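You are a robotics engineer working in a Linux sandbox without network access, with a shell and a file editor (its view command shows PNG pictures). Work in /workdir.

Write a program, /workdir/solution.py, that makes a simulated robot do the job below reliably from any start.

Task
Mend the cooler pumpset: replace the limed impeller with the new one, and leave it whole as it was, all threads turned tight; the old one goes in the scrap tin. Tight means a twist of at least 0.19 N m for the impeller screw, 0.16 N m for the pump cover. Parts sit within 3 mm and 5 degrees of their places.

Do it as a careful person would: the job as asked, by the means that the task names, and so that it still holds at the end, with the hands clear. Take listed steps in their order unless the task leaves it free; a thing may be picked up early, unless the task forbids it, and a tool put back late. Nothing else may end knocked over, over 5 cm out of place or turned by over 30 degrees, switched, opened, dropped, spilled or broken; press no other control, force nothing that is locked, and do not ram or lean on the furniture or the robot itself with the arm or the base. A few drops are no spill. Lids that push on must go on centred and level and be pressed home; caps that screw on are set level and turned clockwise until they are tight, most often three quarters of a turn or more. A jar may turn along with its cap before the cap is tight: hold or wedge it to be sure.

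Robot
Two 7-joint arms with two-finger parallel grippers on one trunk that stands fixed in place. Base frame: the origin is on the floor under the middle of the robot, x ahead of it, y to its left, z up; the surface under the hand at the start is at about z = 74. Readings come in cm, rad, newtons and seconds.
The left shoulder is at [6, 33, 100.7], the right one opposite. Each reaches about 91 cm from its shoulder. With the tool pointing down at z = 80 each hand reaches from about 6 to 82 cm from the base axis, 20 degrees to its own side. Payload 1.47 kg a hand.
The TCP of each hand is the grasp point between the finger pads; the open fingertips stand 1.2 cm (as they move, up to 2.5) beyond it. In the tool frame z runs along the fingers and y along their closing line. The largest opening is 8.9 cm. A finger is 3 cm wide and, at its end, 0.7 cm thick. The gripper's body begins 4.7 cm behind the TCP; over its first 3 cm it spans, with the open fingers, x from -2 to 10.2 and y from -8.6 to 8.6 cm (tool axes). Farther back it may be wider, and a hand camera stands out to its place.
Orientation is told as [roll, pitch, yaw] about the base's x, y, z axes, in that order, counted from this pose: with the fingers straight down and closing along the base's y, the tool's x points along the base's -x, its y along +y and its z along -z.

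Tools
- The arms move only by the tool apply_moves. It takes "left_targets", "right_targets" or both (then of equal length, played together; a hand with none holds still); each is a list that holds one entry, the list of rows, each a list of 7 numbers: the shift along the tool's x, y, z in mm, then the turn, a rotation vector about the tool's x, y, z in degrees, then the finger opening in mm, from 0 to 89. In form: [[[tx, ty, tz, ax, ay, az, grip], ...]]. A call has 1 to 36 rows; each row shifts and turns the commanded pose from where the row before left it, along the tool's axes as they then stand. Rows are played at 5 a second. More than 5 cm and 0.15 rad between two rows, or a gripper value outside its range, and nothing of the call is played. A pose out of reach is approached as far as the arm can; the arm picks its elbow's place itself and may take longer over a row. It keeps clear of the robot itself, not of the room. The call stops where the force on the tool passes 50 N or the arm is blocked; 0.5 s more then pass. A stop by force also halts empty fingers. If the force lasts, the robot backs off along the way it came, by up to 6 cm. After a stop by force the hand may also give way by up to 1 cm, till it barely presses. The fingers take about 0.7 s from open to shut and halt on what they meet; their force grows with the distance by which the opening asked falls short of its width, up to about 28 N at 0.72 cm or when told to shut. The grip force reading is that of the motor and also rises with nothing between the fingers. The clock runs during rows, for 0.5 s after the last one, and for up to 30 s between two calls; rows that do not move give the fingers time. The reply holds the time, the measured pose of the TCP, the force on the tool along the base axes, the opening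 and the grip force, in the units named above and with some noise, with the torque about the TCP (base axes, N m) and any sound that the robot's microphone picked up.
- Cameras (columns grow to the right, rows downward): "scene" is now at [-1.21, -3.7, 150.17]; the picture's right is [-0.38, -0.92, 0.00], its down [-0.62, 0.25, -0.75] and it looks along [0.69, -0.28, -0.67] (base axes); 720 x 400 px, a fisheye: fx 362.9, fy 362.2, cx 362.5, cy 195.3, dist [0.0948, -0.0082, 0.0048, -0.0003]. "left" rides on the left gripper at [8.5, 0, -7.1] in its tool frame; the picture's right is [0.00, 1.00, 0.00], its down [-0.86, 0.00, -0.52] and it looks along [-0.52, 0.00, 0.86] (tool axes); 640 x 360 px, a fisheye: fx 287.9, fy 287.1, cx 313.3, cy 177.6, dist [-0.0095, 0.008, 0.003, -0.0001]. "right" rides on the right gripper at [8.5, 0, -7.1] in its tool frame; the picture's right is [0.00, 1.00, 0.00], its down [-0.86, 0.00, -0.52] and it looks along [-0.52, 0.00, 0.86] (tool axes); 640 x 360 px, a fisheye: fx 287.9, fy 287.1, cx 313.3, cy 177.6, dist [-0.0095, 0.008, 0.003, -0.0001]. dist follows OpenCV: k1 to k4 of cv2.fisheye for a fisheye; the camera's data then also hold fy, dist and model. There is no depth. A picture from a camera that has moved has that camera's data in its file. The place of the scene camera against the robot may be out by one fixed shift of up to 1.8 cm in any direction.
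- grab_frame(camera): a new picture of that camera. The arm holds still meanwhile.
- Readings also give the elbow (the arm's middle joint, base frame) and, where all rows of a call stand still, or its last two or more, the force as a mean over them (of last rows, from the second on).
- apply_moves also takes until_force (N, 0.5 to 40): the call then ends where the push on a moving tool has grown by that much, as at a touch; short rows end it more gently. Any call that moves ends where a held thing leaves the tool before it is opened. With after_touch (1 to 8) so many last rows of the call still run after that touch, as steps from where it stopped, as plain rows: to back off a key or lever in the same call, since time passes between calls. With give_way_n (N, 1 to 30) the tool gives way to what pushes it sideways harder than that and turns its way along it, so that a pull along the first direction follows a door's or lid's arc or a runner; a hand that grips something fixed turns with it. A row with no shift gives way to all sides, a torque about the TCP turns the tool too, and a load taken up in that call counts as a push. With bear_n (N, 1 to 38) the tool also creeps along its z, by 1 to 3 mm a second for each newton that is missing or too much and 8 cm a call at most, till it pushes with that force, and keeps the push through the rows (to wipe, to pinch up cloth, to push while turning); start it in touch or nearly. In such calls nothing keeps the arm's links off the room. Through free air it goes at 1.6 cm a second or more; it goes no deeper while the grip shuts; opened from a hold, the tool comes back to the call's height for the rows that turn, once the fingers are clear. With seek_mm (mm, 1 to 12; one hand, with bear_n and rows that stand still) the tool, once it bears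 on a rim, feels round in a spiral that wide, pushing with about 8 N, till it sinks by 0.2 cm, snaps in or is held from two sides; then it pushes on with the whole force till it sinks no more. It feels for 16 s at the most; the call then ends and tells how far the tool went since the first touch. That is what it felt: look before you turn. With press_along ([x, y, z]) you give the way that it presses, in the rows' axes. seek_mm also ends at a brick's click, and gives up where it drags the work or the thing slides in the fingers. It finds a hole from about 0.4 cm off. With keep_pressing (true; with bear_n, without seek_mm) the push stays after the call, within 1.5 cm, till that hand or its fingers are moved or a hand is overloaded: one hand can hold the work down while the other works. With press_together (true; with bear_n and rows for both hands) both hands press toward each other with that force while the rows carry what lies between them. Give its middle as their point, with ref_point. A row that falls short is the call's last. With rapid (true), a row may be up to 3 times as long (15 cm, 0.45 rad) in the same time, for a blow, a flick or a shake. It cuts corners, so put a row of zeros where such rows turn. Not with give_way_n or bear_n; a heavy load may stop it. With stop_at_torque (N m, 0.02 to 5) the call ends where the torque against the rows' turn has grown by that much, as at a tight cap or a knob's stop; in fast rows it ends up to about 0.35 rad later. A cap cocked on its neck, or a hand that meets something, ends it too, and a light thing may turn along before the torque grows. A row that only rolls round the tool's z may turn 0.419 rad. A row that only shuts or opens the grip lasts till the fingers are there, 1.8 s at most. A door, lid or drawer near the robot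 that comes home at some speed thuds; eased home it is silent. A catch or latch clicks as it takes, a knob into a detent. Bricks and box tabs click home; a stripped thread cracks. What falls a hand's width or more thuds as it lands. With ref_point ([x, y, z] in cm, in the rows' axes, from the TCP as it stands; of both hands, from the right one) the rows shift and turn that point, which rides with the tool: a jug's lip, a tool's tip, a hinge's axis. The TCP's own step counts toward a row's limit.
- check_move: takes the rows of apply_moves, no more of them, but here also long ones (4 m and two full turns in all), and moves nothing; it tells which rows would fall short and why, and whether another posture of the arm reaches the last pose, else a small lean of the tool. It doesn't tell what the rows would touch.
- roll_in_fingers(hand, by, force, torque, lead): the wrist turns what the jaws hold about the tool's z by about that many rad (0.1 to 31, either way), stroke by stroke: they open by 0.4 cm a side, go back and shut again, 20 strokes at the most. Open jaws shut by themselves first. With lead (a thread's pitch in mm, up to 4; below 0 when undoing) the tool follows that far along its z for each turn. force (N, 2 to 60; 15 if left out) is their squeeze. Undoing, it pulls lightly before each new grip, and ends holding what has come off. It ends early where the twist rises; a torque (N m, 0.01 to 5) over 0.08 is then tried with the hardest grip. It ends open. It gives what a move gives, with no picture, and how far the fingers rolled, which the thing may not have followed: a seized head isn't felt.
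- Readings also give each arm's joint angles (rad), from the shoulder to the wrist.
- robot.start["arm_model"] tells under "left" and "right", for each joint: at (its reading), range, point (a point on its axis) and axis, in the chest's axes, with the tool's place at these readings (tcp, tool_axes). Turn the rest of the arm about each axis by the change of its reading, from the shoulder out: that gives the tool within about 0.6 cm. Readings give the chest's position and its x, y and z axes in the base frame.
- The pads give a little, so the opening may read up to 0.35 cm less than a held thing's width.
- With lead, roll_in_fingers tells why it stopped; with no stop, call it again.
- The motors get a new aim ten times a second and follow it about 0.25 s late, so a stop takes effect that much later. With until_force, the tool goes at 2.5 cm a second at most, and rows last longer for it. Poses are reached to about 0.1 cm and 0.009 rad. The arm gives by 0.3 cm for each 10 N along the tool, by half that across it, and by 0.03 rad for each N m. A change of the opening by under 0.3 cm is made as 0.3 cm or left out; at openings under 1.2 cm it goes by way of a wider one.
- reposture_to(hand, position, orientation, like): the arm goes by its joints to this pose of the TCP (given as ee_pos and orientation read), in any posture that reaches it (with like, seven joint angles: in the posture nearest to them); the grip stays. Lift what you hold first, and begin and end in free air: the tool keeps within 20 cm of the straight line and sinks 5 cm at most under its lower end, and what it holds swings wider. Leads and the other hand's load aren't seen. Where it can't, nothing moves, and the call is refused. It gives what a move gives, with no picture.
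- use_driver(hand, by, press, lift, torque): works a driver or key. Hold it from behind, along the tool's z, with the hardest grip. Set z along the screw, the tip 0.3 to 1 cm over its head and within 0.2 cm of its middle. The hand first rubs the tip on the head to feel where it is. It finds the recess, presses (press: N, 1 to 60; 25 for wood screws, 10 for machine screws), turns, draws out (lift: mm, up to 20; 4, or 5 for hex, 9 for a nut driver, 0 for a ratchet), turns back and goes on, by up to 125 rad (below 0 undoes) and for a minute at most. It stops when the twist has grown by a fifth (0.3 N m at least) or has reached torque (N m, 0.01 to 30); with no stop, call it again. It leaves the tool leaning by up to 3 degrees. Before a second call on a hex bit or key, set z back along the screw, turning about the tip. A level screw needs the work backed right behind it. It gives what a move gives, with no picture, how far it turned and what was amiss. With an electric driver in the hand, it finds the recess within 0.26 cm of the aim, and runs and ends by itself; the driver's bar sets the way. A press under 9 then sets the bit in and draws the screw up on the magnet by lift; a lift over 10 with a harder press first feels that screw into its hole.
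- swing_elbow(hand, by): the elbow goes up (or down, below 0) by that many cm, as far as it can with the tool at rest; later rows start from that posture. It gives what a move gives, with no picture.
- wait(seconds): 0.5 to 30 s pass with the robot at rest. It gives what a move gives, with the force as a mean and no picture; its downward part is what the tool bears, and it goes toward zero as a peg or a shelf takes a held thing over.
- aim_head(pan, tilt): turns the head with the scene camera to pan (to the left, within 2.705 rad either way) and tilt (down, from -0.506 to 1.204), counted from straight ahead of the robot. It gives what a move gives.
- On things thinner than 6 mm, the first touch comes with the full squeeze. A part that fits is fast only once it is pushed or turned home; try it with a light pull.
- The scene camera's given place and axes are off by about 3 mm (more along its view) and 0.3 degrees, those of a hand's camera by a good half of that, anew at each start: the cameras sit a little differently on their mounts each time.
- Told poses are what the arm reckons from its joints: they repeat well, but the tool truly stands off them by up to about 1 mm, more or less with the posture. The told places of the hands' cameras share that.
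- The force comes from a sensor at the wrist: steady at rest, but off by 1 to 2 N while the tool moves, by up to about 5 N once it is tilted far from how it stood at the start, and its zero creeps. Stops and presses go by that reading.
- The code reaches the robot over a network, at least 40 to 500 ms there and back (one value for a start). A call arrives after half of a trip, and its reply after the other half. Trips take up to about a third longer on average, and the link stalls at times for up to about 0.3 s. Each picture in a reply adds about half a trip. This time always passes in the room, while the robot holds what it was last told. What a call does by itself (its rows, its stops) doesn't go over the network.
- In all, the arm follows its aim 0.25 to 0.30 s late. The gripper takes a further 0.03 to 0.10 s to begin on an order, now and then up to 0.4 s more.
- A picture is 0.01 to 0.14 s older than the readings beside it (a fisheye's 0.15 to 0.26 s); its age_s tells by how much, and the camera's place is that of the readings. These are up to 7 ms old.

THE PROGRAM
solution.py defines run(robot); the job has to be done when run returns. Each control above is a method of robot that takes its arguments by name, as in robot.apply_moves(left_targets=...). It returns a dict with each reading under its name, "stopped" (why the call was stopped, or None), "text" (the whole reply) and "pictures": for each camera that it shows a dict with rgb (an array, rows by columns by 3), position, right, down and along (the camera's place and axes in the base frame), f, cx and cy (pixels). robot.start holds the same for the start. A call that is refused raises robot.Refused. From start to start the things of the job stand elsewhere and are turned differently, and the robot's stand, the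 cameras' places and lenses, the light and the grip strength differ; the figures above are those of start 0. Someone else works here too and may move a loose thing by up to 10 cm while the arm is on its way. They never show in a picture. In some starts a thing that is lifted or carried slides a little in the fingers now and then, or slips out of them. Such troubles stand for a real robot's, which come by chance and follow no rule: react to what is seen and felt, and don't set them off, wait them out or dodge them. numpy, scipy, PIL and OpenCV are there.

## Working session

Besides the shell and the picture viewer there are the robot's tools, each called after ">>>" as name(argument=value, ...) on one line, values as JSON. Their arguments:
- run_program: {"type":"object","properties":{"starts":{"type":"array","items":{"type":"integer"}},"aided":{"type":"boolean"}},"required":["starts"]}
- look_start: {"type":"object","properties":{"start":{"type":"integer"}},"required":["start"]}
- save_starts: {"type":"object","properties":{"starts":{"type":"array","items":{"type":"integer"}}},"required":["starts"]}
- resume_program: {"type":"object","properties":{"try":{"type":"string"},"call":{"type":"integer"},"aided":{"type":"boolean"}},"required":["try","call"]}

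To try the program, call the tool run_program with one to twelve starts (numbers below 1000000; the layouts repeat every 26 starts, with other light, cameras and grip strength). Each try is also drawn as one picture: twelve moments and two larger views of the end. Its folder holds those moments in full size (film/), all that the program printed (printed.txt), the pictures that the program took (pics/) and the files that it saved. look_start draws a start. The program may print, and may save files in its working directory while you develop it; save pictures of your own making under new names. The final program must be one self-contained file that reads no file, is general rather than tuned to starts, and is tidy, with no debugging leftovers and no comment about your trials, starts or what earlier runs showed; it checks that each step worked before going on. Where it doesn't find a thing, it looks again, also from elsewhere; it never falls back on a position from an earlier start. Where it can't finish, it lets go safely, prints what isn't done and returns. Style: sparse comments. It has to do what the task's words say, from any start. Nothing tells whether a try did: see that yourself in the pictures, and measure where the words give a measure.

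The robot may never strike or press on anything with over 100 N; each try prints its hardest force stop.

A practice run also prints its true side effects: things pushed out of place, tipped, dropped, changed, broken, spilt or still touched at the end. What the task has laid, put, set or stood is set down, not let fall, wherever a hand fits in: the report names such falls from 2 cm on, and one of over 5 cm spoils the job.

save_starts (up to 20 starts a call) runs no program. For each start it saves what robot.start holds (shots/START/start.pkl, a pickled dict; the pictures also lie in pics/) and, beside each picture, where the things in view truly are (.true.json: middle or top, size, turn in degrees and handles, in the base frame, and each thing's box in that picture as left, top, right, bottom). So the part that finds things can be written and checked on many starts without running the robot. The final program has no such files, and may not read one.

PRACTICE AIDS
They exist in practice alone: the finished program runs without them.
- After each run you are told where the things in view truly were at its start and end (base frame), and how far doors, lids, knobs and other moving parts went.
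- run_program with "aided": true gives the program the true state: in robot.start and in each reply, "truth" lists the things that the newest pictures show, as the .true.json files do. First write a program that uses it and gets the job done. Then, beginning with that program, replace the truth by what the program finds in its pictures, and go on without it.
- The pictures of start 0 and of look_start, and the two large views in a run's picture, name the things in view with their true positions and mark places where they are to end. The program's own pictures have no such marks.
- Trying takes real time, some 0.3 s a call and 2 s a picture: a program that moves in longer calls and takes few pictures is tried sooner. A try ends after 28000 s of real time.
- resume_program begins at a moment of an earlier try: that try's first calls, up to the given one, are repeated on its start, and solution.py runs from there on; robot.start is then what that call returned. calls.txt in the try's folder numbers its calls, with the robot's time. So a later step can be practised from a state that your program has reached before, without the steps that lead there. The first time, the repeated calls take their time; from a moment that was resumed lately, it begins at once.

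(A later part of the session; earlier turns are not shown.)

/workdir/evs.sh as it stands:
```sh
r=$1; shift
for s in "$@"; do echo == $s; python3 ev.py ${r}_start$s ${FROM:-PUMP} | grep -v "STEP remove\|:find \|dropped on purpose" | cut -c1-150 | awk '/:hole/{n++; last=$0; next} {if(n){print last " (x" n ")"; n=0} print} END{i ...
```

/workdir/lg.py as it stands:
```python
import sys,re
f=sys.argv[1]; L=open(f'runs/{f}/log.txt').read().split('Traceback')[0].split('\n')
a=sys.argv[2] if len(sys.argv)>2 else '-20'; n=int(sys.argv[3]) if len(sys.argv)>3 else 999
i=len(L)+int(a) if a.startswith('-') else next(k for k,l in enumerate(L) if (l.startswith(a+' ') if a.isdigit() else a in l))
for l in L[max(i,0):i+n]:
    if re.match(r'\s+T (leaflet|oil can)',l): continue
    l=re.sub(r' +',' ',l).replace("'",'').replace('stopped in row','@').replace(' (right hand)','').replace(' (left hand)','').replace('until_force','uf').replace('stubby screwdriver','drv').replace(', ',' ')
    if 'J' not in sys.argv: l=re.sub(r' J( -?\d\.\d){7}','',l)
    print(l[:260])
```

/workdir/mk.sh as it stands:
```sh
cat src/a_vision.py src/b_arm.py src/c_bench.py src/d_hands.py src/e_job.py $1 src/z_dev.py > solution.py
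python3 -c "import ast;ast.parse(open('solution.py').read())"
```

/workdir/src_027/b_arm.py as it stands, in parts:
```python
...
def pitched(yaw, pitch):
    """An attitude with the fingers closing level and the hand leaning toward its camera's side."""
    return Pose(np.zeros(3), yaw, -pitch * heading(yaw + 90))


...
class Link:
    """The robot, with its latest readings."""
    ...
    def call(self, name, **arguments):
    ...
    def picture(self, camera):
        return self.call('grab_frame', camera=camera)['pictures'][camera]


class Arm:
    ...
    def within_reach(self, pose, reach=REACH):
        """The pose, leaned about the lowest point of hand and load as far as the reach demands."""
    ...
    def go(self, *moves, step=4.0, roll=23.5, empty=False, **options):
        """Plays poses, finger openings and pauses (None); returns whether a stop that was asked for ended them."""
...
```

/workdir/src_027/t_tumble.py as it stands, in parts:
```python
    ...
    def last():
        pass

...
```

```bash
cd /workdir; python3 ev.py 027_start365 PUMP 40 | grep -v ":find " | cut -c1-130; echo == 375; python3 ev.py 027_start375 PUMP 70 | grep -v ":find " | cut -c1-130 | awk '/fit_impeller/{exit} {print}'; sh evs.sh 027 366 | head -30;  sh evs.sh 027 384 | head -24
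```

```text
47:STEP loosen_screw
61:hole screwdriver [0. 0. 0.] 4.1
64:hole screwdriver [0.4 0. 0.] 4.3
67:hole screwdriver [0.2 0.3 0.] 4.2
70:hole screwdriver [-0.2 0.3 0.] 4.3
73:hole screwdriver [-0.4 0. 0.] 4.3
76:hole screwdriver [-0.2 -0.3 0.] 4.3
79:hole screwdriver [0.2 -0.3 0.] 4.3
82:hole screwdriver [0.8 0. 0.] 4.3
85:hole screwdriver [0.7 0.4 0.] 4.3
88:hole screwdriver [0.4 0.7 0.] 4.3
91:hole screwdriver [0. 0.8 0.] 4.3
94:hole screwdriver [-0.4 0.7 0.] 4.3
97:hole screwdriver [-0.7 0.4 0.] 4.3
100:hole screwdriver [-0.8 0. 0.] 4.3
103:hole screwdriver [-0.7 -0.4 0.] 4.3
106:hole screwdriver [-0.4 -0.7 0.] 4.3
109:hole screwdriver [-0. -0.8 0.] 4.3
112:hole screwdriver [0.4 -0.7 0.] 4.3
115:hole screwdriver [0.7 -0.4 0.] 4.3
118:hole screwdriver [1.2 0. 0.] 4.3
121:hole screwdriver [1.2 0.4 0.] 4.3
124:hole screwdriver [0.9 0.8 0.] 4.3
127:hole screwdriver [0.6 1.1 0.] 4.3
130:hole screwdriver [0.2 1.2 0.] 4.3
133:hole screwdriver [-0.2 1.2 0.] 4.3
136:hole screwdriver [-0.6 1.1 0.] 4.2
139:hole screwdriver [-0.9 0.8 0.] 4.3
142:hole screwdriver [-1.2 0.4 0.] 4.3
145:hole screwdriver [-1.2 0. 0.] 4.3
148:hole screwdriver [-1.2 -0.4 0.] 4.3
151:hole screwdriver [-0.9 -0.8 0.] 4.3
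154:hole screwdriver [-0.6 -1.1 0.] 4.3
157:hole screwdriver [-0.2 -1.2 0.] 4.2
160:hole screwdriver [0.2 -1.2 0.] 4.3
163:hole screwdriver [0.6 -1.1 0.] 4.2
166:hole screwdriver [0.9 -0.8 0.] 4.3
169:hole screwdriver [1.2 -0.4 0.] 4.3
172:put 40. 6. 74.] -0.2
== 375
47:STEP loosen_screw
65:hole screwdriver [0. 0. 0.] 4.3
68:hole screwdriver [0.4 0. 0.] 4.3
71:hole screwdriver [0.2 0.3 0.] 4.3
74:hole screwdriver [-0.2 0.3 0.] 4.3
77:hole screwdriver [-0.4 0. 0.] 4.3
80:hole screwdriver [-0.2 -0.3 0.] 4.0
83:hole screwdriver [0.2 -0.3 0.] 4.2
86:hole screwdriver [0.8 0. 0.] 4.3
89:hole screwdriver [0.7 0.4 0.] 4.3
92:hole screwdriver [0.4 0.7 0.] 4.3
95:hole screwdriver [0. 0.8 0.] 4.3
98:hole screwdriver [-0.4 0.7 0.] 4.3
101:hole screwdriver [-0.7 0.4 0.] 4.3
104:hole screwdriver [-0.8 0. 0.] 4.3
107:hole screwdriver [-0.7 -0.4 0.] 4.3
110:hole screwdriver [-0.4 -0.7 0.] 4.3
113:hole screwdriver [-0. -0.8 0.] 4.3
116:hole screwdriver [0.4 -0.7 0.] 4.3
119:hole screwdriver [0.7 -0.4 0.] 4.3
122:hole screwdriver [1.2 0. 0.] 4.3
125:hole screwdriver [1.2 0.4 0.] 4.3
128:hole screwdriver [0.9 0.8 0.] 4.3
131:hole screwdriver [0.6 1.1 0.] 4.3
134:hole screwdriver [0.2 1.2 0.] 4.3
137:hole screwdriver [-0.2 1.2 0.] 4.3
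140:hole screwdriver [-0.6 1.1 0.] 4.3
143:hole screwdriver [-0.9 0.8 0.] 4.3
146:hole screwdriver [-1.2 0.4 0.] 4.3
149:hole screwdriver [-1.2 0. 0.] 4.3
152:hole screwdriver [-1.2 -0.4 0.] 4.3
155:hole screwdriver [-0.9 -0.8 0.] 4.3
158:hole screwdriver [-0.6 -1.1 0.] 4.3
161:hole screwdriver [-0.2 -1.2 0.] 4.3
164:hole screwdriver [0.2 -1.2 0.] 4.3
167:hole screwdriver [0.6 -1.1 0.] 4.3
170:hole screwdriver [0.9 -0.8 0.] 4.3
173:hole screwdriver [1.2 -0.4 0.] 4.3
176:put 42. 8. 74.] -0.3
189:check [44.4 7.8 74.7]t83 s0.68 (T[40.5 9.8 75.0]t154)
189:across 82.9 0.3 y-28.6 tl[-7.2  -13.1 -0.] 67.9 0.0
195:hole screwdriver [0. 0. 0.] 4.3
198:hole screwdriver [0.4 0. 0.] 4.4
201:hole screwdriver [0.2 0.3 0.] 4.6
204:hole screwdriver [-0.2 0.3 0.] 4.6
207:hole screwdriver [-0.4 0. 0.] 4.6
210:hole screwdriver [-0.2 -0.3 0.] 4.6
215:hole screwdriver [0.2 -0.3 0.] 4.0
217:hole screwdriver [0.8 0. 0.] 4.6
220:hole screwdriver [0.7 0.4 0.] 4.6
223:hole screwdriver [0.4 0.7 0.] 4.6
226:hole screwdriver [0. 0.8 0.] 4.6
229:hole screwdriver [-0.4 0.7 0.] 4.6
232:hole screwdriver [-0.7 0.4 0.] 4.6
235:hole screwdriver [-0.8 0. 0.] 4.6
238:hole screwdriver [-0.7 -0.4 0.] 4.6
241:hole screwdriver [-0.4 -0.7 0.] 4.6
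244:hole screwdriver [-0. -0.8 0.] 4.6
247:hole screwdriver [0.4 -0.7 0.] 4.6
250:hole screwdriver [0.7 -0.4 0.] 4.6
253:hole screwdriver [1.2 0. 0.] 4.6
256:hole screwdriver [1.2 0.4 0.] 4.6
259:hole screwdriver [0.9 0.8 0.] 4.6
262:hole screwdriver [0.6 1.1 0.] 4.6
265:hole screwdriver [0.2 1.2 0.] 4.6
268:hole screwdriver [-0.2 1.2 0.] 4.6
271:hole screwdriver [-0.6 1.1 0.] 4.6
274:hole screwdriver [-0.9 0.8 0.] 4.6
277:hole screwdriver [-1.2 0.4 0.] 4.6
== 366
43:STEP loosen_screw
166:hole screwdriver [1.2 -0.4 0.] 4.3 (x37)
168:put 40. 10. 74.] -0.2
181:check [38.4 11.7 74.7]t83 s0.65 (T[42.6 10.4 75.2]t135)
181:across 82.9 0.3 y-199.2 tl[4.9 14.1 -0.] 67.9 0.0
296:hole screwdriver [1.2 -0.4 0.] 4.6 (x37)
298:put 40. 10. 74.] -0.1
311:check [39.6 10.0 74.7]t83 s0.73 (T[37.7 13.9 75.2]t135)
311:across 82.9 0.3 y-66.1 tl[-13.7 -6.0 -0.] 67.9 0.0
425:hole screwdriver [1.2 -0.4 0.] 4.7 (x37)
427:put 40. 10. 74.] -0.1
440:check [39.8 9.9 74.7]t83 s0.72 (T[37.9 13.8 75.2]t135)
440:across 82.9 0.3 y-67.0 tl[-13.8 -5.8 -0.] 67.9 0.0
555:hole screwdriver [1.2 -0.4 0.] 4.7 (x37)
557:put 40. 10. 74.] -0.2
570:check [39.8 9.9 74.7]t83 s0.71 (T[36.9 13.2 75.2]t135)
570:across 82.9 0.3 y-52.4 tl[-11.9  -9.1 -0.] 67.9 0.0
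666:hole screwdriver [-0.9 -0.8 0.] 4.6 (x31)
== 384
47:STEP loosen_screw
168:hole screwdriver [1.2 -0.4 0.] 4.2 (x37)
171:put 42. 8. 74.] -0.2
184:check [41.7 5.3 74.7]t83 s0.76 (T[38.8 8.8 74.9]t166)
184:across 82.9 0.3 y-48.7 tl[-11.2 -9.9  -0.] 67.9 0.0
190:hole screwdriver [0. 0. 0.] 3.0 (x1)
204:check [68.8 -26.8 74.]t0 s0.64 (T[69.0 -26.6 79.5]t83)
255:DROP limed impeller [60.7 1.7 99.1]
265:findC [55.1 11.6 75.8]t110 s0.82 (T[56.1 12.5 75.4]t110)
271:check [55.1 11.5 75.8]t110 s0.88 (T[56.1 12.5 75.4]t110)
271:across 110.4 4.1 y220.6 tl[-9.7 11.3 -0.] 95.4 0.0
276:put 60. 44. 74.] 0.1
289:check [60.0 44.1 74.]t0 s0.95 (T[60.0 44.2 75.4]t0)
289:STEP fit_impeller
302:STEP screw trip
310:put 50. 0. 74.] -0.0
319:TROUBLE the screw is no longer in the limed impeller
319:STEP screw trip
334:findC [51.8 -2.6 73.4]t0 s0.57 (T[32.5 -21.3 0.8]t180)
341:findO [56.0 -33.9 73.4]t0 s0.49 (T[32.5 -21.3 0.8]t180)
350:check [55.9 -35.9 75.7]t168 s-0.53 (T[32.5 -21.3 0.8]t180)
350:findO [77.6 -37.0 73.4]t0 s0.46 (T[32.5 -21.3 0.8]t180)
356:check [76.2 -36.0 75.6]t180 s-0.57 (T[32.5 -21.3 0.8]t180)
```

```bash
cd /workdir; python3 lg.py 027_start366 43 52 | cut -c1-200; for s in 371 389 384 365 375; do echo == $s; python3 lg.py 027_start$s "STEP loosen" 60 | grep -m12 "T drv\|hole\|tip\|use_driver" | cut -c1-150; done
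```

```text
43 t123.0 R r4 [56.1 -29.94 81.91] [ 0. 0.3 -71.5] F [0.3 0.2 0.5] Tz -0.01 w 7.2 
 >> PUMP [65.03 0.04 74.08]
 >> STEP loosen_screw
 >> plan screwdriver 4.26 Pose(p=array([ 68.58 -27.14 81.95]) yaw=np.float64(-270.0) tilt=array([-0. -0. 0.]))
 >> route right None 0 [ 56. -30. 82.] [ 69. -27. 88.] [84 84 84 84 84 84 84 84 89 89 89 89 89 89]
44 t128.0 R r20 [68.6 -27.06 87.94] [-0.1 0.2 90.1] F [0.2 0.2 0.4] Tz -0.01 w 5.4 
45 grab_frame {camera: right}
 >> sight screwdriver [ 69. -27.02 74.76] 0.93
 >> flats 1.23
46 t129.7 R r1 [69.06 -26.99 87.64] [ 0. 0.2 91.2] F [0.3 0.3 0.6] Tz -0.01 w 5.4 
47 t133.0 R r12 {uf: 5.0} [69.03 -27.0 81.98] [ 0. 0.3 91.1] F [0.1 0.3 0.5] Tz 0.0 w 5.4 
48 t134.6 R r1 [69.02 -27.04 82.0] [-0.1 0.2 91.1] F [0.1 0.0 0.6] Tz 0.0 w 3.4 
49 t137.7 R r8 [69.04 -27.02 82.03] [ -0.2 0. -178.4] F [0.3 0.1 0.7] Tz -0.01 w 3.12 
50 t139.8 R r6 [69.07 -26.98 87.16] [ -0.2 0. -178.4] F [0.1 0.1 -0.6] Tz -0.01 w 3.12 
 T drv [69.0 -26.6 84.7] tilt 83 yaw 90.0 rel [-0.06 -0.37 2.46]
 >> route right screwdriver 0 [ 69. -27. 87.] [ 65. -0. 103.] [88 88 88 88 88 88 88 88 88 88 89 95 96 101 102 102 102]
51 t145.4 R r23 [64.7 -0.13 102.71] [ 1.2 -2.1 -0.5] F [0.0 0.2 -0.6] Tz -0.01 w 3.12 
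 T drv [64.7 -0.5 100.2] tilt 84 yaw -75.0 rel [ 0.09 -0.42 2.5 ]
52 t147.7 R r7 {uf: 3.0} [64.75 -0.09 100.07] [ 1.2 -2. -0.5] F [0.1 0.2 -0.6] Tz -0.01 w 3.12 
 T drv [64.8 -0.4 97.6] tilt 84 yaw -75.0 rel [ 0.03 -0.36 2.46]
53 t149.2 R r3 [64.79 -0.13 100.17] [ 1.1 -1.5 -1.1] F [0.1 0.1 -0.6] Tz -0.01 w 3.12 
 T drv [64.8 -0.5 97.7] tilt 84 yaw -80.0 rel [ 0.05 -0.42 2.46]
54 t177.6 R use_driver {by: -2.44 press: 10 lift: 4} [64.79 0.06 99.43] [ 1.9 1.5 -132.2] F [0.3 0.2 -0.4] Tz 0.0 w 3.12 turned: -2.426
 T drv [64.6 0.3 96.9] tilt 85 yaw 116.0 rel [-0.02 -0.39 2.52]
 >> tip [ 0.06 -0. 1.57]
 >> route right screwdriver 0 [65. 0. 99.] [ 69. -27. 89.] [102 102 102 100 96 95 89 88 88 88 88 88 88 88 88]
55 t182.8 R r21 [68.88 -27.03 88.87] [-0.1 -0.2 91.1] F [0.2 0.3 -0.4] Tz 0.0 w 3.12 
 T drv [69.2 -27.1 86.4] tilt 83 yaw -2.0 rel [ 0.08 -0.31 2.47]
56 t188.9 R r36 {uf: 2.5} [68.95 -27.01 86.01] [-0.2 -0.2 91.1] F [0.8 0.2 -0.4] Tz -0.01 w 3.12 @ 26: TOUCH
 T drv [69.3 -27.0 83.5] tilt 83 yaw -2.0 rel [ 0. -0.34 2.51]
57 t190.5 R r34 {uf: 2.5} [68.93 -27.0 85.95] [-0.3 -0.2 91.1] F [1.5 0.4 -0.6] Tz -0.01 w 3.12 @ 4: TOUCH
58 t192.1 R r34 {uf: 2.5} [68.94 -27.02 85.85] [-0.3 -0.2 91.1] F [2.0 0.5 -1.0] Tz -0.01 w 3.12 @ 4: TOUCH
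 T drv [69.3 -27.0 83.4] tilt 83 yaw -1.0 rel [-0. -0.35 2.45]
59 t193.9 R r33 {uf: 2.5} [68.94 -27.01 85.73] [-0.3 -0.2 91.1] F [2.2 0.3 -1.0] Tz 0.0 w 3.12 @ 4: TOUCH
 T drv [69.3 -27.0 83.2] tilt 83 yaw -1.0 rel [ 0.01 -0.35 2.53]
 >> hole screwdriver [0. 0. 0.] 3.77
60 t195.3 R r2 [69.4 -27.06 86.36] [ 0.2 0.3 91.1] F [0.2 0.1 -0.2] Tz -0.01 w 3.12 
 T drv [69.7 -27.1 83.9] tilt 83 yaw -6.0 rel [ 0.03 -0.31 2.46]
61 t196.8 R r36 {uf: 2.5} [69.37 -26.99 86.32] [ 0.2 0.2 91.2] F [0.1 0.3 0.6] Tz 0.0 w 3.12 @ 3: TOUCH
 T drv [69.7 -27.1 83.8] tilt 83 yaw -5.0 rel [ 0.11 -0.34 2.52]
 >> hole screwdriver [0.43 0. 0. ] 4.36
62 t198.1 R r2 [69.16 -26.58 86.79] [ 0.2 0.2 91.2] F [0.2 0.1 -0.2] Tz -0.01 w 3.12 
 T drv [69.5 -26.6 84.3] tilt 83 yaw -5.0 rel [ 0.02 -0.35 2.49]
63 t200.4 R r36 {uf: 2.5} [69.22 -26.61 86.3] [ 0.2 0.2 91.2] F [0.5 0.2 0.6] Tz -0.01 w 3.12 @ 7: TOUCH
 T drv [69.5 -26.7 83.8] tilt 83 yaw -5.0 rel [ 0.09 -0.29 2.5 ]
64 t202.0 R r36 {uf: 2.5} [69.22 -26.61 86.3] [ 0.2 0.2 91.2] F [0.4 0.1 0.8] Tz -0.01 w 3.12 @ 3: TOUCH
 >> hole screwdriver [0.21 0.37 0. ] 4.34
65 t203.3 R r2 [68.77 -26.7 86.82] [-0.2 -0.3 91.2] F [0.2 0.3 -0.3] Tz 0.0 w 3.12 
 T drv [69.1 -26.7 84.3] tilt 83 yaw -1.0 rel [ 0.02 -0.32 2.52]
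66 t205.6 R r36 {uf: 2.5} [68.78 -26.67 86.3] [-0.2 -0.3 91.2] F [0.4 0.3 0.6] Tz -0.01 w 3.12 @ 7: TOUCH
 T drv [69.1 -26.7 83.8] tilt 83 yaw -1.0 rel [ 0.05 -0.31 2.5 ]
== 371
 T drv [69.0 -36.5 79.5] tilt 85 yaw 94.0 rel [ 0.05 -0.32 2.52]
 T drv [68.9 -36.3 84.7] tilt 84 yaw 90.0 rel [ 0.02 -0.33 2.45]
 T drv [64.9 -10.3 100.1] tilt 85 yaw -103.0 rel [ 0.06 -0.33 2.44]
 T drv [64.9 -10.3 97.6] tilt 85 yaw -103.0 rel [ 0.08 -0.29 2.44]
58 t170.0 R use_driver {by: -2.44 press: 10 lift: 4} [64.77 -9.92 99.38] [ 0.2 0.1 -136.1] F [0.1 -0.1 -0.6] Tz 0.0 w 3.13 turned: -2.426
 T drv [64.6 -9.7 96.9] tilt 84 yaw 126.0 rel [ 0.02 -0.29 2.48]
 >> tip [-0.2 0.05 1.61]
 T drv [68.9 -36.4 86.5] tilt 84 yaw 82.0 rel [ 0.11 -0.35 2.45]
 T drv [68.9 -36.4 83.1] tilt 85 yaw 80.0 rel [ 0.1 -0.34 2.47]
 T drv [68.9 -36.5 82.8] tilt 84 yaw 80.0 rel [ 0.1 -0.29 2.53]
 T drv [68.9 -36.5 82.9] tilt 84 yaw 79.0 rel [ 0.1 -0.29 2.45]
 >> hole screwdriver [0. 0. 0.] 3.4
== 389
 T drv [69.0 -36.5 79.5] tilt 85 yaw 92.0 rel [ 0.07 -0.32 2.44]
 T drv [69.0 -36.5 84.8] tilt 85 yaw 90.0 rel [ 0.05 -0.26 2.36]
 T drv [65.0 -10.2 100.3] tilt 85 yaw -103.0 rel [-0.02 -0.27 2.36]
 T drv [65.0 -10.3 97.7] tilt 85 yaw -102.0 rel [ 0.01 -0.29 2.38]
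54 t166.6 R use_driver {by: -2.44 press: 10 lift: 4} [64.94 -10.06 99.3] [ -1.3 -0.3 -135.8] F [0.0 0.0 -0.9] Tz -0.02 w 3.11 turned: -2.426
 T drv [64.8 -9.7 96.9] tilt 83 yaw 125.0 rel [ 0.16 -0.3 2.41]
 >> tip [-0.19 0.01 1.5 ]
 T drv [69.2 -36.9 86.7] tilt 84 yaw -16.0 rel [ 0.07 -0.31 2.36]
 T drv [69.3 -36.9 83.6] tilt 84 yaw -14.0 rel [ 0.09 -0.29 2.33]
 T drv [69.4 -36.9 83.4] tilt 84 yaw -15.0 rel [ 0.1 -0.38 2.35]
 T drv [69.4 -36.9 83.2] tilt 84 yaw -14.0 rel [ 0.13 -0.36 2.38]
 T drv [69.4 -36.9 82.9] tilt 84 yaw -15.0 rel [ 0.13 -0.37 2.34]
== 384
 T drv [69.0 -26.5 79.5] tilt 85 yaw 90.0 rel [ 0.03 -0.32 2.44]
 T drv [69.1 -26.4 84.8] tilt 85 yaw 90.0 rel [ 0.13 -0.32 2.38]
 T drv [64.6 -0.4 100.2] tilt 86 yaw -60.0 rel [ 0.1 -0.29 2.41]
 T drv [64.8 -0.3 97.7] tilt 86 yaw -69.0 rel [ 0.04 -0.21 2.41]
58 t225.3 R use_driver {by: -2.44 press: 10 lift: 4} [64.84 -0.06 99.24] [ -0.4 -2.1 -11.1] F [0.3 -0.2 -0.6] Tz 0.01 w 3.13 turned: -2.426
 T drv [64.8 -0.4 96.9] tilt 84 yaw -81.0 rel [ 0.06 -0.32 2.34]
 >> tip [ 0.1 -0.18 1.43]
 T drv [69.3 -26.9 86.5] tilt 85 yaw 3.0 rel [ 0.12 -0.36 2.42]
 T drv [69.3 -26.9 83.7] tilt 85 yaw 2.0 rel [ 0.07 -0.3 2.34]
 T drv [69.3 -26.9 83.6] tilt 84 yaw 2.0 rel [ 0.08 -0.29 2.41]
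 >> hole screwdriver [0. 0. 0.] 4.06
 T drv [69.6 -26.9 84.2] tilt 85 yaw 2.0 rel [ 0.07 -0.28 2.36]
== 365
 T drv [69.0 -36.6 84.7] tilt 83 yaw 90.0 rel [ 0.01 -0.3 2.5 ]
 T drv [65.0 -10.3 100.1] tilt 83 yaw -97.0 rel [-0.06 -0.4 2.5 ]
 T drv [64.9 -10.3 97.5] tilt 83 yaw -97.0 rel [ 0.03 -0.38 2.52]
58 t180.8 R use_driver {by: -2.44 press: 10 lift: 4} [64.95 -9.96 99.29] [ -0.1 -0.8 -135.7] F [-0.8 -1.2 -1.3] Tz 0.01 w 3.12 turned: -2.426
 T drv [64.8 -9.7 96.8] tilt 83 yaw 137.0 rel [ 0.11 -0.29 2.49]
 >> tip [-0.09 -0.08 1.53]
 T drv [69.5 -37.0 86.6] tilt 83 yaw -6.0 rel [ 0.09 -0.43 2.48]
 T drv [69.4 -37.0 83.6] tilt 83 yaw -5.0 rel [ 0.14 -0.36 2.47]
 >> hole screwdriver [0. 0. 0.] 4.1
 T drv [69.9 -37.0 84.0] tilt 83 yaw -5.0 rel [ 0.12 -0.44 2.49]
 T drv [69.9 -37.0 83.8] tilt 83 yaw -5.0 rel [ 0.13 -0.38 2.47]
 >> hole screwdriver [0.43 0. 0. ] 4.31
== 375
 T drv [69.1 -36.6 79.5] tilt 84 yaw 104.0 rel [-0.16 0.15 2.51]
 T drv [69.1 -36.5 79.5] tilt 85 yaw 89.0 rel [-0.2 -0.37 2.54]
 T drv [69.1 -36.5 84.7] tilt 85 yaw 89.0 rel [-0.21 -0.32 2.52]
 T drv [65.2 -10.2 100.1] tilt 85 yaw -102.0 rel [-0.17 -0.24 2.52]
 T drv [65.2 -10.2 97.6] tilt 85 yaw -102.0 rel [-0.11 -0.24 2.53]
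58 t209.2 R use_driver {by: -2.44 press: 10 lift: 4} [65.65 -9.79 99.11] [ -1.2 1.9 125.2] F [0.3 -0.6 0.9] Tz 0.0 w 3.13 the bit has found no recess 
 T drv [65.8 -9.5 96.6] tilt 83 yaw 19.0 rel [-0.23 -0.24 2.51]
 >> tip [0.84 0.1 1.29]
 T drv [65.0 -10.3 100.2] tilt 85 yaw -99.0 rel [-0.13 -0.24 2.44]
 T drv [65.0 -10.4 97.6] tilt 85 yaw -99.0 rel [-0.11 -0.33 2.44]
62 t236.0 R use_driver {by: -2.44 press: 10 lift: 4} [64.87 -10.14 99.34] [ -1. 1.9 -137.7] F [0.6 -0.1 -0.7] Tz 0.01 w 3.13 turned: -2.426
 T drv [64.5 -9.9 96.9] tilt 83 yaw 110.0 rel [-0.19 -0.38 2.44]
```

```bash
cd /workdir; grep -n -A22 "def put_in_hole" src_025/d_hands.py; for s in runs/021_start*; do echo -n "$s: "; grep -h "seek_mm\|>> hole\|>> holster\|put screwdriver" $s/log.txt | cut -c1-60 | tr '\n' '|'; echo; done | cut -c1-260
```

```text
204:    def put_in_hole(self, arm, foot):
205-        """Slides the load down a hole, feeling about for it if need be; returns whether it went in."""
206-        part = arm.load.part
207-        pose = self.plan_put(arm, foot)
208-        self.travel(arm, pose.raised(part.entry + 2.5), step=3.0)
209-        for shift in (0, 0.6, -0.6, 1.2, -1.2) if part is self.driver else (0, 0.3, -0.3):
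210-            trial = replace(pose, p=pose.p + shift * heading(pose.yaw))
211-            arm.go(arm.aim.raised(0.4 * bool(shift)), replace(trial, p=np.append(trial.p[:2], arm.aim.p[2] + 0.4)))
212-            gap = arm.lower(trial, force=1.3 * part.entry, step=0.07 * part.entry, past=0.6, short=0.3 * part.entry)
213-            if gap > 0.3 * part.entry and part is self.driver:
214-                arm.go(None, None, None, bear_n=5, seek_mm=5, press_along=(-UP @ trial.axes).tolist())
215-                gap = arm.lower(arm.aim.raised(pose.p[2] - arm.z), force=6.0, step=0.3, past=0.6, short=1.2)
216-            log('hole', part.name, shift, gap)
217-            if gap < 0.65 * part.entry:
218-                self.let_go(arm, foot)
219-                part.state, part.at = 'laid' if part is self.driver else 'riding', foot
220-                return True
221-        return False
222-
223-    def put_away(self, arm):
224-        part = arm.load.part
225-        upright = self.rights(arm, arm.load)
226-        if part in (self.driver, self.screw):
runs/021_start260:    >> hole screwdriver 0 0.06|182 t529.4 R r3 {'bear_n': 5, 'seek_mm': 5, 'press_along': [|   >> hole screwdriver 0 0.07|
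runs/021_start262:    >> hole screwdriver 0 -0.04|   >> hole screwdriver 0 -0.01|
runs/021_start264:    >> hole screwdriver 0 -0.02|   >> hole screwdriver 0 0.04|
runs/021_start267: 59 t232.1 R r3 {'bear_n': 5, 'seek_mm': 5, 'press_along': [0|   >> hole screwdriver 0 2.59|   >> hole screwdriver 0 -0.33|
runs/021_start268:    >> hole screwdriver 0 0.05|   >> hole screwdriver 0 0.01|
runs/021_start270: 64 t206.4 R r3 {'bear_n': 5, 'seek_mm': 5, 'press_along': [0|   >> hole screwdriver 0 -0.02|
runs/021_start273:    >> hole screwdriver 0 0.06|   >> hole screwdriver 0 0.04|
runs/021_start276:    >> hole screwdriver 0 -0.0|   >> hole screwdriver 0 -0.01|136 t445.0 L r3 {'bear_n': 5, 'seek_mm': 4} [64.98, 5.06, 93|   >> hole screwdriver 0 -0.04|   >> hole screwdriver 0 0.04|   >> hole screwdriver 0 -0.0|
runs/021_start277:    >> hole screwdriver 0 -0.02|195 t552.6 R r3 {'bear_n': 5, 'seek_mm': 5, 'press_along': [|   >> hole screwdriver 0 -0.04|
runs/021_start279:    >> hole screwdriver 0 -0.02|   >> hole screwdriver 0 0.08|
runs/021_start281: 59 t187.3 R r3 {'bear_n': 5, 'seek_mm': 5, 'press_along': [0|   >> hole screwdriver 0 -0.03|186 t569.2 R r3 {'bear_n': 5, 'seek_mm': 5, 'press_along': [|   >> hole screwdriver 0 -0.42|   >> hole screwdriver 0 -0.18|
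runs/021_start283: 
```

```bash
cd /workdir; python3 lg.py 027_start365 "STEP remove_impeller" 400 | grep -v "T limed\|T pump\|T new\|T drv\|T scrap" | awk '/screw height/{n++} n>=7' | head -24 | cut -c1-170; echo ......; python3 lg.py 027_start384 300 36 | cut -c1-170; echo .....;  python3 lg.py 027_start371 164 16 | cut -c1-170
```

```text
 >> screw height 0.43
250 t597.5 R r13 [64.97 -9.98 94.76] [ 0. 0. -8.4] F [0.1 -0.2 0.5] Tz 0.01 w 0.89 
 T impeller screw [65.0 -10.0 91.9] tilt 0 yaw -12.0 rel [-0.03 -0.02 2.86]
251 t598.9 R r3 [64.96 -9.94 94.95] [ 0. -0.1 -8.7] F [-0.1 -0.3 0.3] Tz 0.01 w 0.89 
 T impeller screw [65.0 -10.0 92.1] tilt 0 yaw -12.0 rel [-0.04 -0.05 2.85]
252 t600.3 R r3 {uf: 2.5} [64.97 -9.96 95.3] [ 0. -0.1 -8.6] F [-0.1 -0.2 -0.1] Tz 0.01 w 0.89 
 T impeller screw [65.0 -10.0 92.4] tilt 0 yaw -12.0 rel [-0.03 -0.04 2.9 ]
253 t602.7 R r8 {uf: 2.0} [64.95 -9.93 94.79] [ 0. -0.1 -8.6] F [0.2 -0.1 0.2] Tz 0.03 w 0.89 @ 8: TOUCH
 T impeller screw [65.0 -10.0 91.9] tilt 0 yaw -12.0 rel [-0.05 -0.06 2.89]
254 t604.2 R r2 [64.95 -9.93 94.79] [ 0. -0.1 -8.6] F [0.2 -0.1 0.0] Tz 0.01 w 3.07 
255 t605.8 R r4 {uf: 5.0} [64.94 -9.93 93.04] [-0.1 -0.1 -8.6] F [0.2 -0.5 0.1] Tz 0.01 w 3.07 
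256 t607.4 R r3 [64.94 -9.92 93.07] [ 0. -0.1 -8.6] F [0.3 -0.4 0.1] Tz 0.01 w 1.87 
257 t610.4 R r11 {uf: 10} [64.92 -9.93 96.36] [ 0. -0.1 -8.6] F [0.1 -0.1 -0.4] Tz 0.01 w 1.87 
 T impeller screw [65.0 -10.0 94.7] tilt 0 yaw -12.0 rel [-0.09 -0.06 1.66]
 >> route right limed impeller 0 [ 65. -10. 96.] [50. 2. 81.] [99 99 99 98 94 88 82 82 82]
258 t614.6 R r16 [49.94 1.93 82.65] [ -0.1 0.1 -36.2] F [0.5 -0.1 0.1] Tz 0.01 w 1.87 
 T impeller screw [50.0 1.9 81.0] tilt 0 yaw -39.0 rel [-0.07 0.01 1.65]
 >> DROP limed impeller [49.94 1.93 82.65]
259 t616.6 R r4 [49.96 1.97 82.14] [ -0.1 0. -36.3] F [0.1 -0.2 0.0] Tz 0.0 w 4.37 
 >> TROUBLE dropped on purpose
 >> route right None 0 [50. 2. 82.] [ 72. -13. 101.] [83 83 83 83 83 83 87 93 95 97 97 97 97 97 99 100]
260 t621.7 R r21 [71.96 -13.41 101.02] [ -2.6 2.8 155.1] F [0.0 -0.2 0.0] Tz 0.01 w 8.83 
261 grab_frame {camera: right}
 >> route right None 0 [ 72. -13. 101.] [ 63. -18. 101.] [100 100 100 100 100 100 100 100]
......
300 t742.7 R r4 [65.01 0.12 95.16] [ 0. 0. -0.8] F [0.5 0.5 0.1] Tz 0.03 w 0.0 
301 t745.6 R r15 {uf: 2.0} [64.99 0.08 94.16] [-0.1 0. -0.9] F [-0.1 -0.2 1.1] Tz 0.04 w 0.0 @ 11: TOUCH
302 t746.4 R r1 [65.01 0.07 94.75] [ 0. 0. -0.8] F [0.6 0.4 0.0] Tz 0.04 w 0.0 
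 >> top new impeller -0.01
 >> STEP screw trip
 >> plan limed impeller 0.0 Pose(p=array([60.06 44.19 78.15]) yaw=np.float64(281.6913827549759) tilt=array([0. 0. 0.]))
 >> route right None 0 [65. 0. 95.] [ 55. -54. 102.] [97 97 97 97 97 97 95 96 96 96 97 97 98 98 98 99 99 99 100 100 100 101 101 102]
303 t752.9 R r27 [55.17 -53.99 101.96] [ -0.2 0.1 -112.9] F [0.2 0.6 0.3] Tz 0.03 w 0.0 
 >> route left None 0 [ 55. 54. 102.] [60. 44. 84.] [102 101 97 94 90 87 87 87 87 87 87 87 87 87]
304 t758.5 L r22 [59.96 44.27 84.16] [ -0.1 0.1 -78.4] F [0.6 -0.4 1.0] Tz 0.01 w 4.05 
305 grab_frame {camera: left}
 >> sight limed impeller [60.05 44.24 74. ] 1.0
306 t759.9 L r2 [60.0 44.31 80.31] [ 0. 0.1 -78.4] F [0.5 -0.5 1.0] Tz 0.0 w 4.05 
307 t761.5 L r5 {uf: 5.0} [60.0 44.3 78.13] [ 0. 0.1 -78.4] F [0.3 -0.6 0.7] Tz 0.0 w 4.05 
308 t762.8 L r1 [59.99 44.29 78.13] [ 0. 0.1 -78.4] F [0.3 -0.4 1.0] Tz 0.01 w 1.81 
 >> route left limed impeller 0 [60. 44. 78.] [50. -0. 81.] [82 82 82 82 82 82 82 82 82 82 82 82 82 82 82 82 82 82]
309 t768.4 L r24 [50.02 0.02 80.98] [ -0.3 0.1 -111.5] F [0.2 -0.5 0.8] Tz 0.0 w 1.81 
 T limed impeller [50.0 0.0 78.3] tilt 0 yaw -139.0 rel [-0.03 0. 2.68]
310 t771.4 L r15 {uf: 2.5} [50.08 -0.03 78.1] [ -0.3 0.1 -111.5] F [0.5 -0.1 0.9] Tz 0.01 w 1.81 @ 12: TOUCH
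 T limed impeller [50.1 -0.1 75.4] tilt 0 yaw -138.0 rel [-0.06 0.06 2.7 ]
 >> put limed impeller [50. 0. 74.] -0.05
311 t772.8 L r3 [50.02 0.01 81.14] [ -0.3 0.1 -111.5] F [0.4 -0.2 0.6] Tz -0.01 w 3.4 
 >> route left None 0 [50. -0. 81.] [ 55. 54. 102.] [82 82 82 83 84 85 86 87 88 89 90 91 92 93 94 95 96 97 98 99 100 102]
312 t778.3 L r24 [54.98 53.98 102.07] [ -0.1 0. -111.9] F [0.1 -0.3 0.6] Tz 0.0 w 3.4 
 >> route right None 0 [ 55. -54. 102.] [50. 0. 84.] [101 101 101 100 99 98 97 96 95 94 93 93 92 91 90 89 88 87 87 87 87 85]
313 t784.6 R r26 [49.78 0.08 84.31] [ -0.2 0. -142.6] F [0.3 -0.2 0.6] Tz 0.04 w 2.19 
314 grab_frame {camera: right}
 >> sight limed impeller [50.02 -0.29 74. ] 0.99
315 t785.9 R r2 [49.92 0.03 80.99] [ -0.2 0. -143.1] F [-0.1 0.2 0.4] Tz 0.03 w 2.19 
316 t787.6 R r5 {uf: 3.0} [49.88 0.06 79.53] [ -0.2 0. -143.1] F [0.3 0.3 0.3] Tz 0.04 w 2.19 
317 t791.3 R r10 [49.91 0.05 79.77] [ 0. 0.1 -52.8] F [0.1 0.1 0.1] Tz 0.03 w 1.4 
318 t793.4 R r8 {uf: 2.0} [49.94 0.04 79.32] [ -0.1 0.1 -52.8] F [0.3 -0.1 0.9] Tz 0.04 w 1.4 @ 8: TOUCH
319 t794.6 R r2 [49.84 0.03 79.33] [ -0.1 0.1 -52.8] F [0.2 0.1 0.2] Tz 0.04 w 0.0 
 >> TROUBLE the screw is no longer in the limed impeller
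 >> STEP screw trip
 >> route right None 0 [50. 0. 79.] [53. 2. 84.] [88 88 88 88 88 88 87 85]
.....
164 grab_frame {camera: left}
 >> check screw [56.08 -0.92 74.6 ] [57.18 -1.2 74.17] [-0.86 0.15 0.48] 0.87
 >> across screw 61.0 1.41 Pose(p=array([55.32 -0.87 76.82]) yaw=np.float64(-10.000000000000007) tilt=array([0.87 4.92 0. ])) 66.0 0.0
 >> route left None 0 [58. 0. 81.] [55. -1. 81.] [87 87 85 85]
165 t434.5 L r12 [55.29 -0.92 81.18] [ 0. 5.2 -10.1] F [0.1 -0.2 0.0] Tz 0.02 w 3.6 
166 t437.4 L r11 {uf: 3.0} [55.25 -0.94 76.82] [ 0. 5.1 -10.1] F [0.0 -0.3 0.3] Tz 0.02 w 3.6 
167 t438.9 L r2 [55.26 -0.93 76.86] [ 0. 5.1 -10.1] F [-0.1 -0.3 0.3] Tz 0.02 w 1.55 
 T impeller screw [56.1 -1.1 74.5] tilt 60 yaw -33.0 rel [-1.06 -0.02 2.27]
 >> route left screw 0 [55. -1. 77.] [53. 5. 83.] [82 82 82 82 82 82 82 82 82 82 82 82]
168 t445.1 L r27 [52.82 4.92 82.57] [-0.7 66. 49.3] F [-1.0 1.0 -0.9] Tz 0.21 w 1.55 
 T impeller screw [51.8 3.7 80.7] tilt 1 yaw 38.0 rel [-1.06 0. 2.21]
169 t451.3 L r33 {uf: 2.5} [52.81 4.88 79.54] [-0.7 66. 49.3] F [-0.8 0.6 -0.6] Tz 0.18 w 1.55 @ 28: TOUCH
 T impeller screw [51.7 3.7 77.6] tilt 1 yaw 38.0 rel [-1.11 0.1 2.27]
 T limed impeller [52.1 4.0 75.4] tilt 0 yaw -117.0 rel [-3.32 -0. 2.72]
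170 t452.6 L r8 {uf: 2.5} [52.81 4.88 79.54] [-0.7 66. 49.3] F [-0.8 0.4 -0.6] Tz 0.17 w 1.55 @ 3: TOUCH
 >> hole screw [0. 0. 0.] 0.84
```

```bash
cd /workdir; sed -n '348,354p' runs/027_start364/calls.txt | cut -c1-400; cat > src/t_geo.py <<'E'


def run(robot):
    link = Link(robot); L, R = Arm(link, 'left'), Arm(link, 'right')
    show = lambda t: print(t, {k: link.last[k] for k in ('right_ee_pos', 'right_orientation', 'right_force', 'right_torque', 'right_elbow', 'right_joint angles')})
    show('start'); link.picture('right')
    link.call('aim_head', pan=0.0, tilt=0.8); link.picture('scene')
    for p, yaw, pitch in (((60, 28, 96), 100, -40), ((76, 24, 96), 75, -40)):
        pose = pitched(yaw, pitch); pose.p = np.array(p, float)
        with suppress(Trouble):
            L.go(L.within_reach(pose), None, None)
        link.picture('left')
    link.call('wait', seconds=1); show('wait')
    for k in range(4):
        r = link.call('apply_moves', right_targets=[[[0, 0, -1, 0, 0, 0, 0]]]); show(r['stopped'])
    link.picture('left')
E
sh mk.sh src/t_geo.py
```

```text
348 935.2 s apply_moves
349 939.1 s apply_moves
350 940.4 s apply_moves
351 943.5 s apply_moves
352 948.5 s apply_moves
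353 948.7 s grab_frame
354 952.8 s apply_moves
```

```bash
cd /workdir && ls && wc -l src/*.py && cat mk.sh
```

```text
a.txt
b.txt
c_.py
colstat.py
dbg.py
drv.py
ds.pkl
ds.py
dsl.py
e1.py
ed.py
ev.py
evs.sh
geo.py
joint.py
lg.py
lib0.py
main1.py
mk.sh
mock.py
mock2.py
mock3.py
mock4.py
mont.py
ovl.py
ovl2.py
par.sh
pics
rep.py
rep2.py
rep3.py
runs
scr.py
shots
slides.py
solution.py
src
src_019
src_020
src_021
src_022
src_023
src_025
src_026e
src_027
start0
summ.py
sv.py
sv2.py
sv3.py
sv4.py
sv5.py
sv6.py
t1.py
t10.py
t11.py
t2.py
t3.py
t4.py
t5.py
t6.py
t7.py
t8.py
t9.py
tv.py
tv2.py
tv3.py
tv4.py
v
  346 src/a_vision.py
  243 src/b_arm.py
  287 src/c_bench.py
  305 src/d_hands.py
  352 src/e_job.py
   26 src/t_drops.py
   16 src/t_geo.py
   89 src/t_loop.py
   84 src/t_tumble.py
   53 src/z_dev.py
 1801 total
cat src/a_vision.py src/b_arm.py src/c_bench.py src/d_hands.py src/e_job.py $1 src/z_dev.py > solution.py
python3 -c "import ast;ast.parse(open('solution.py').read())"
```

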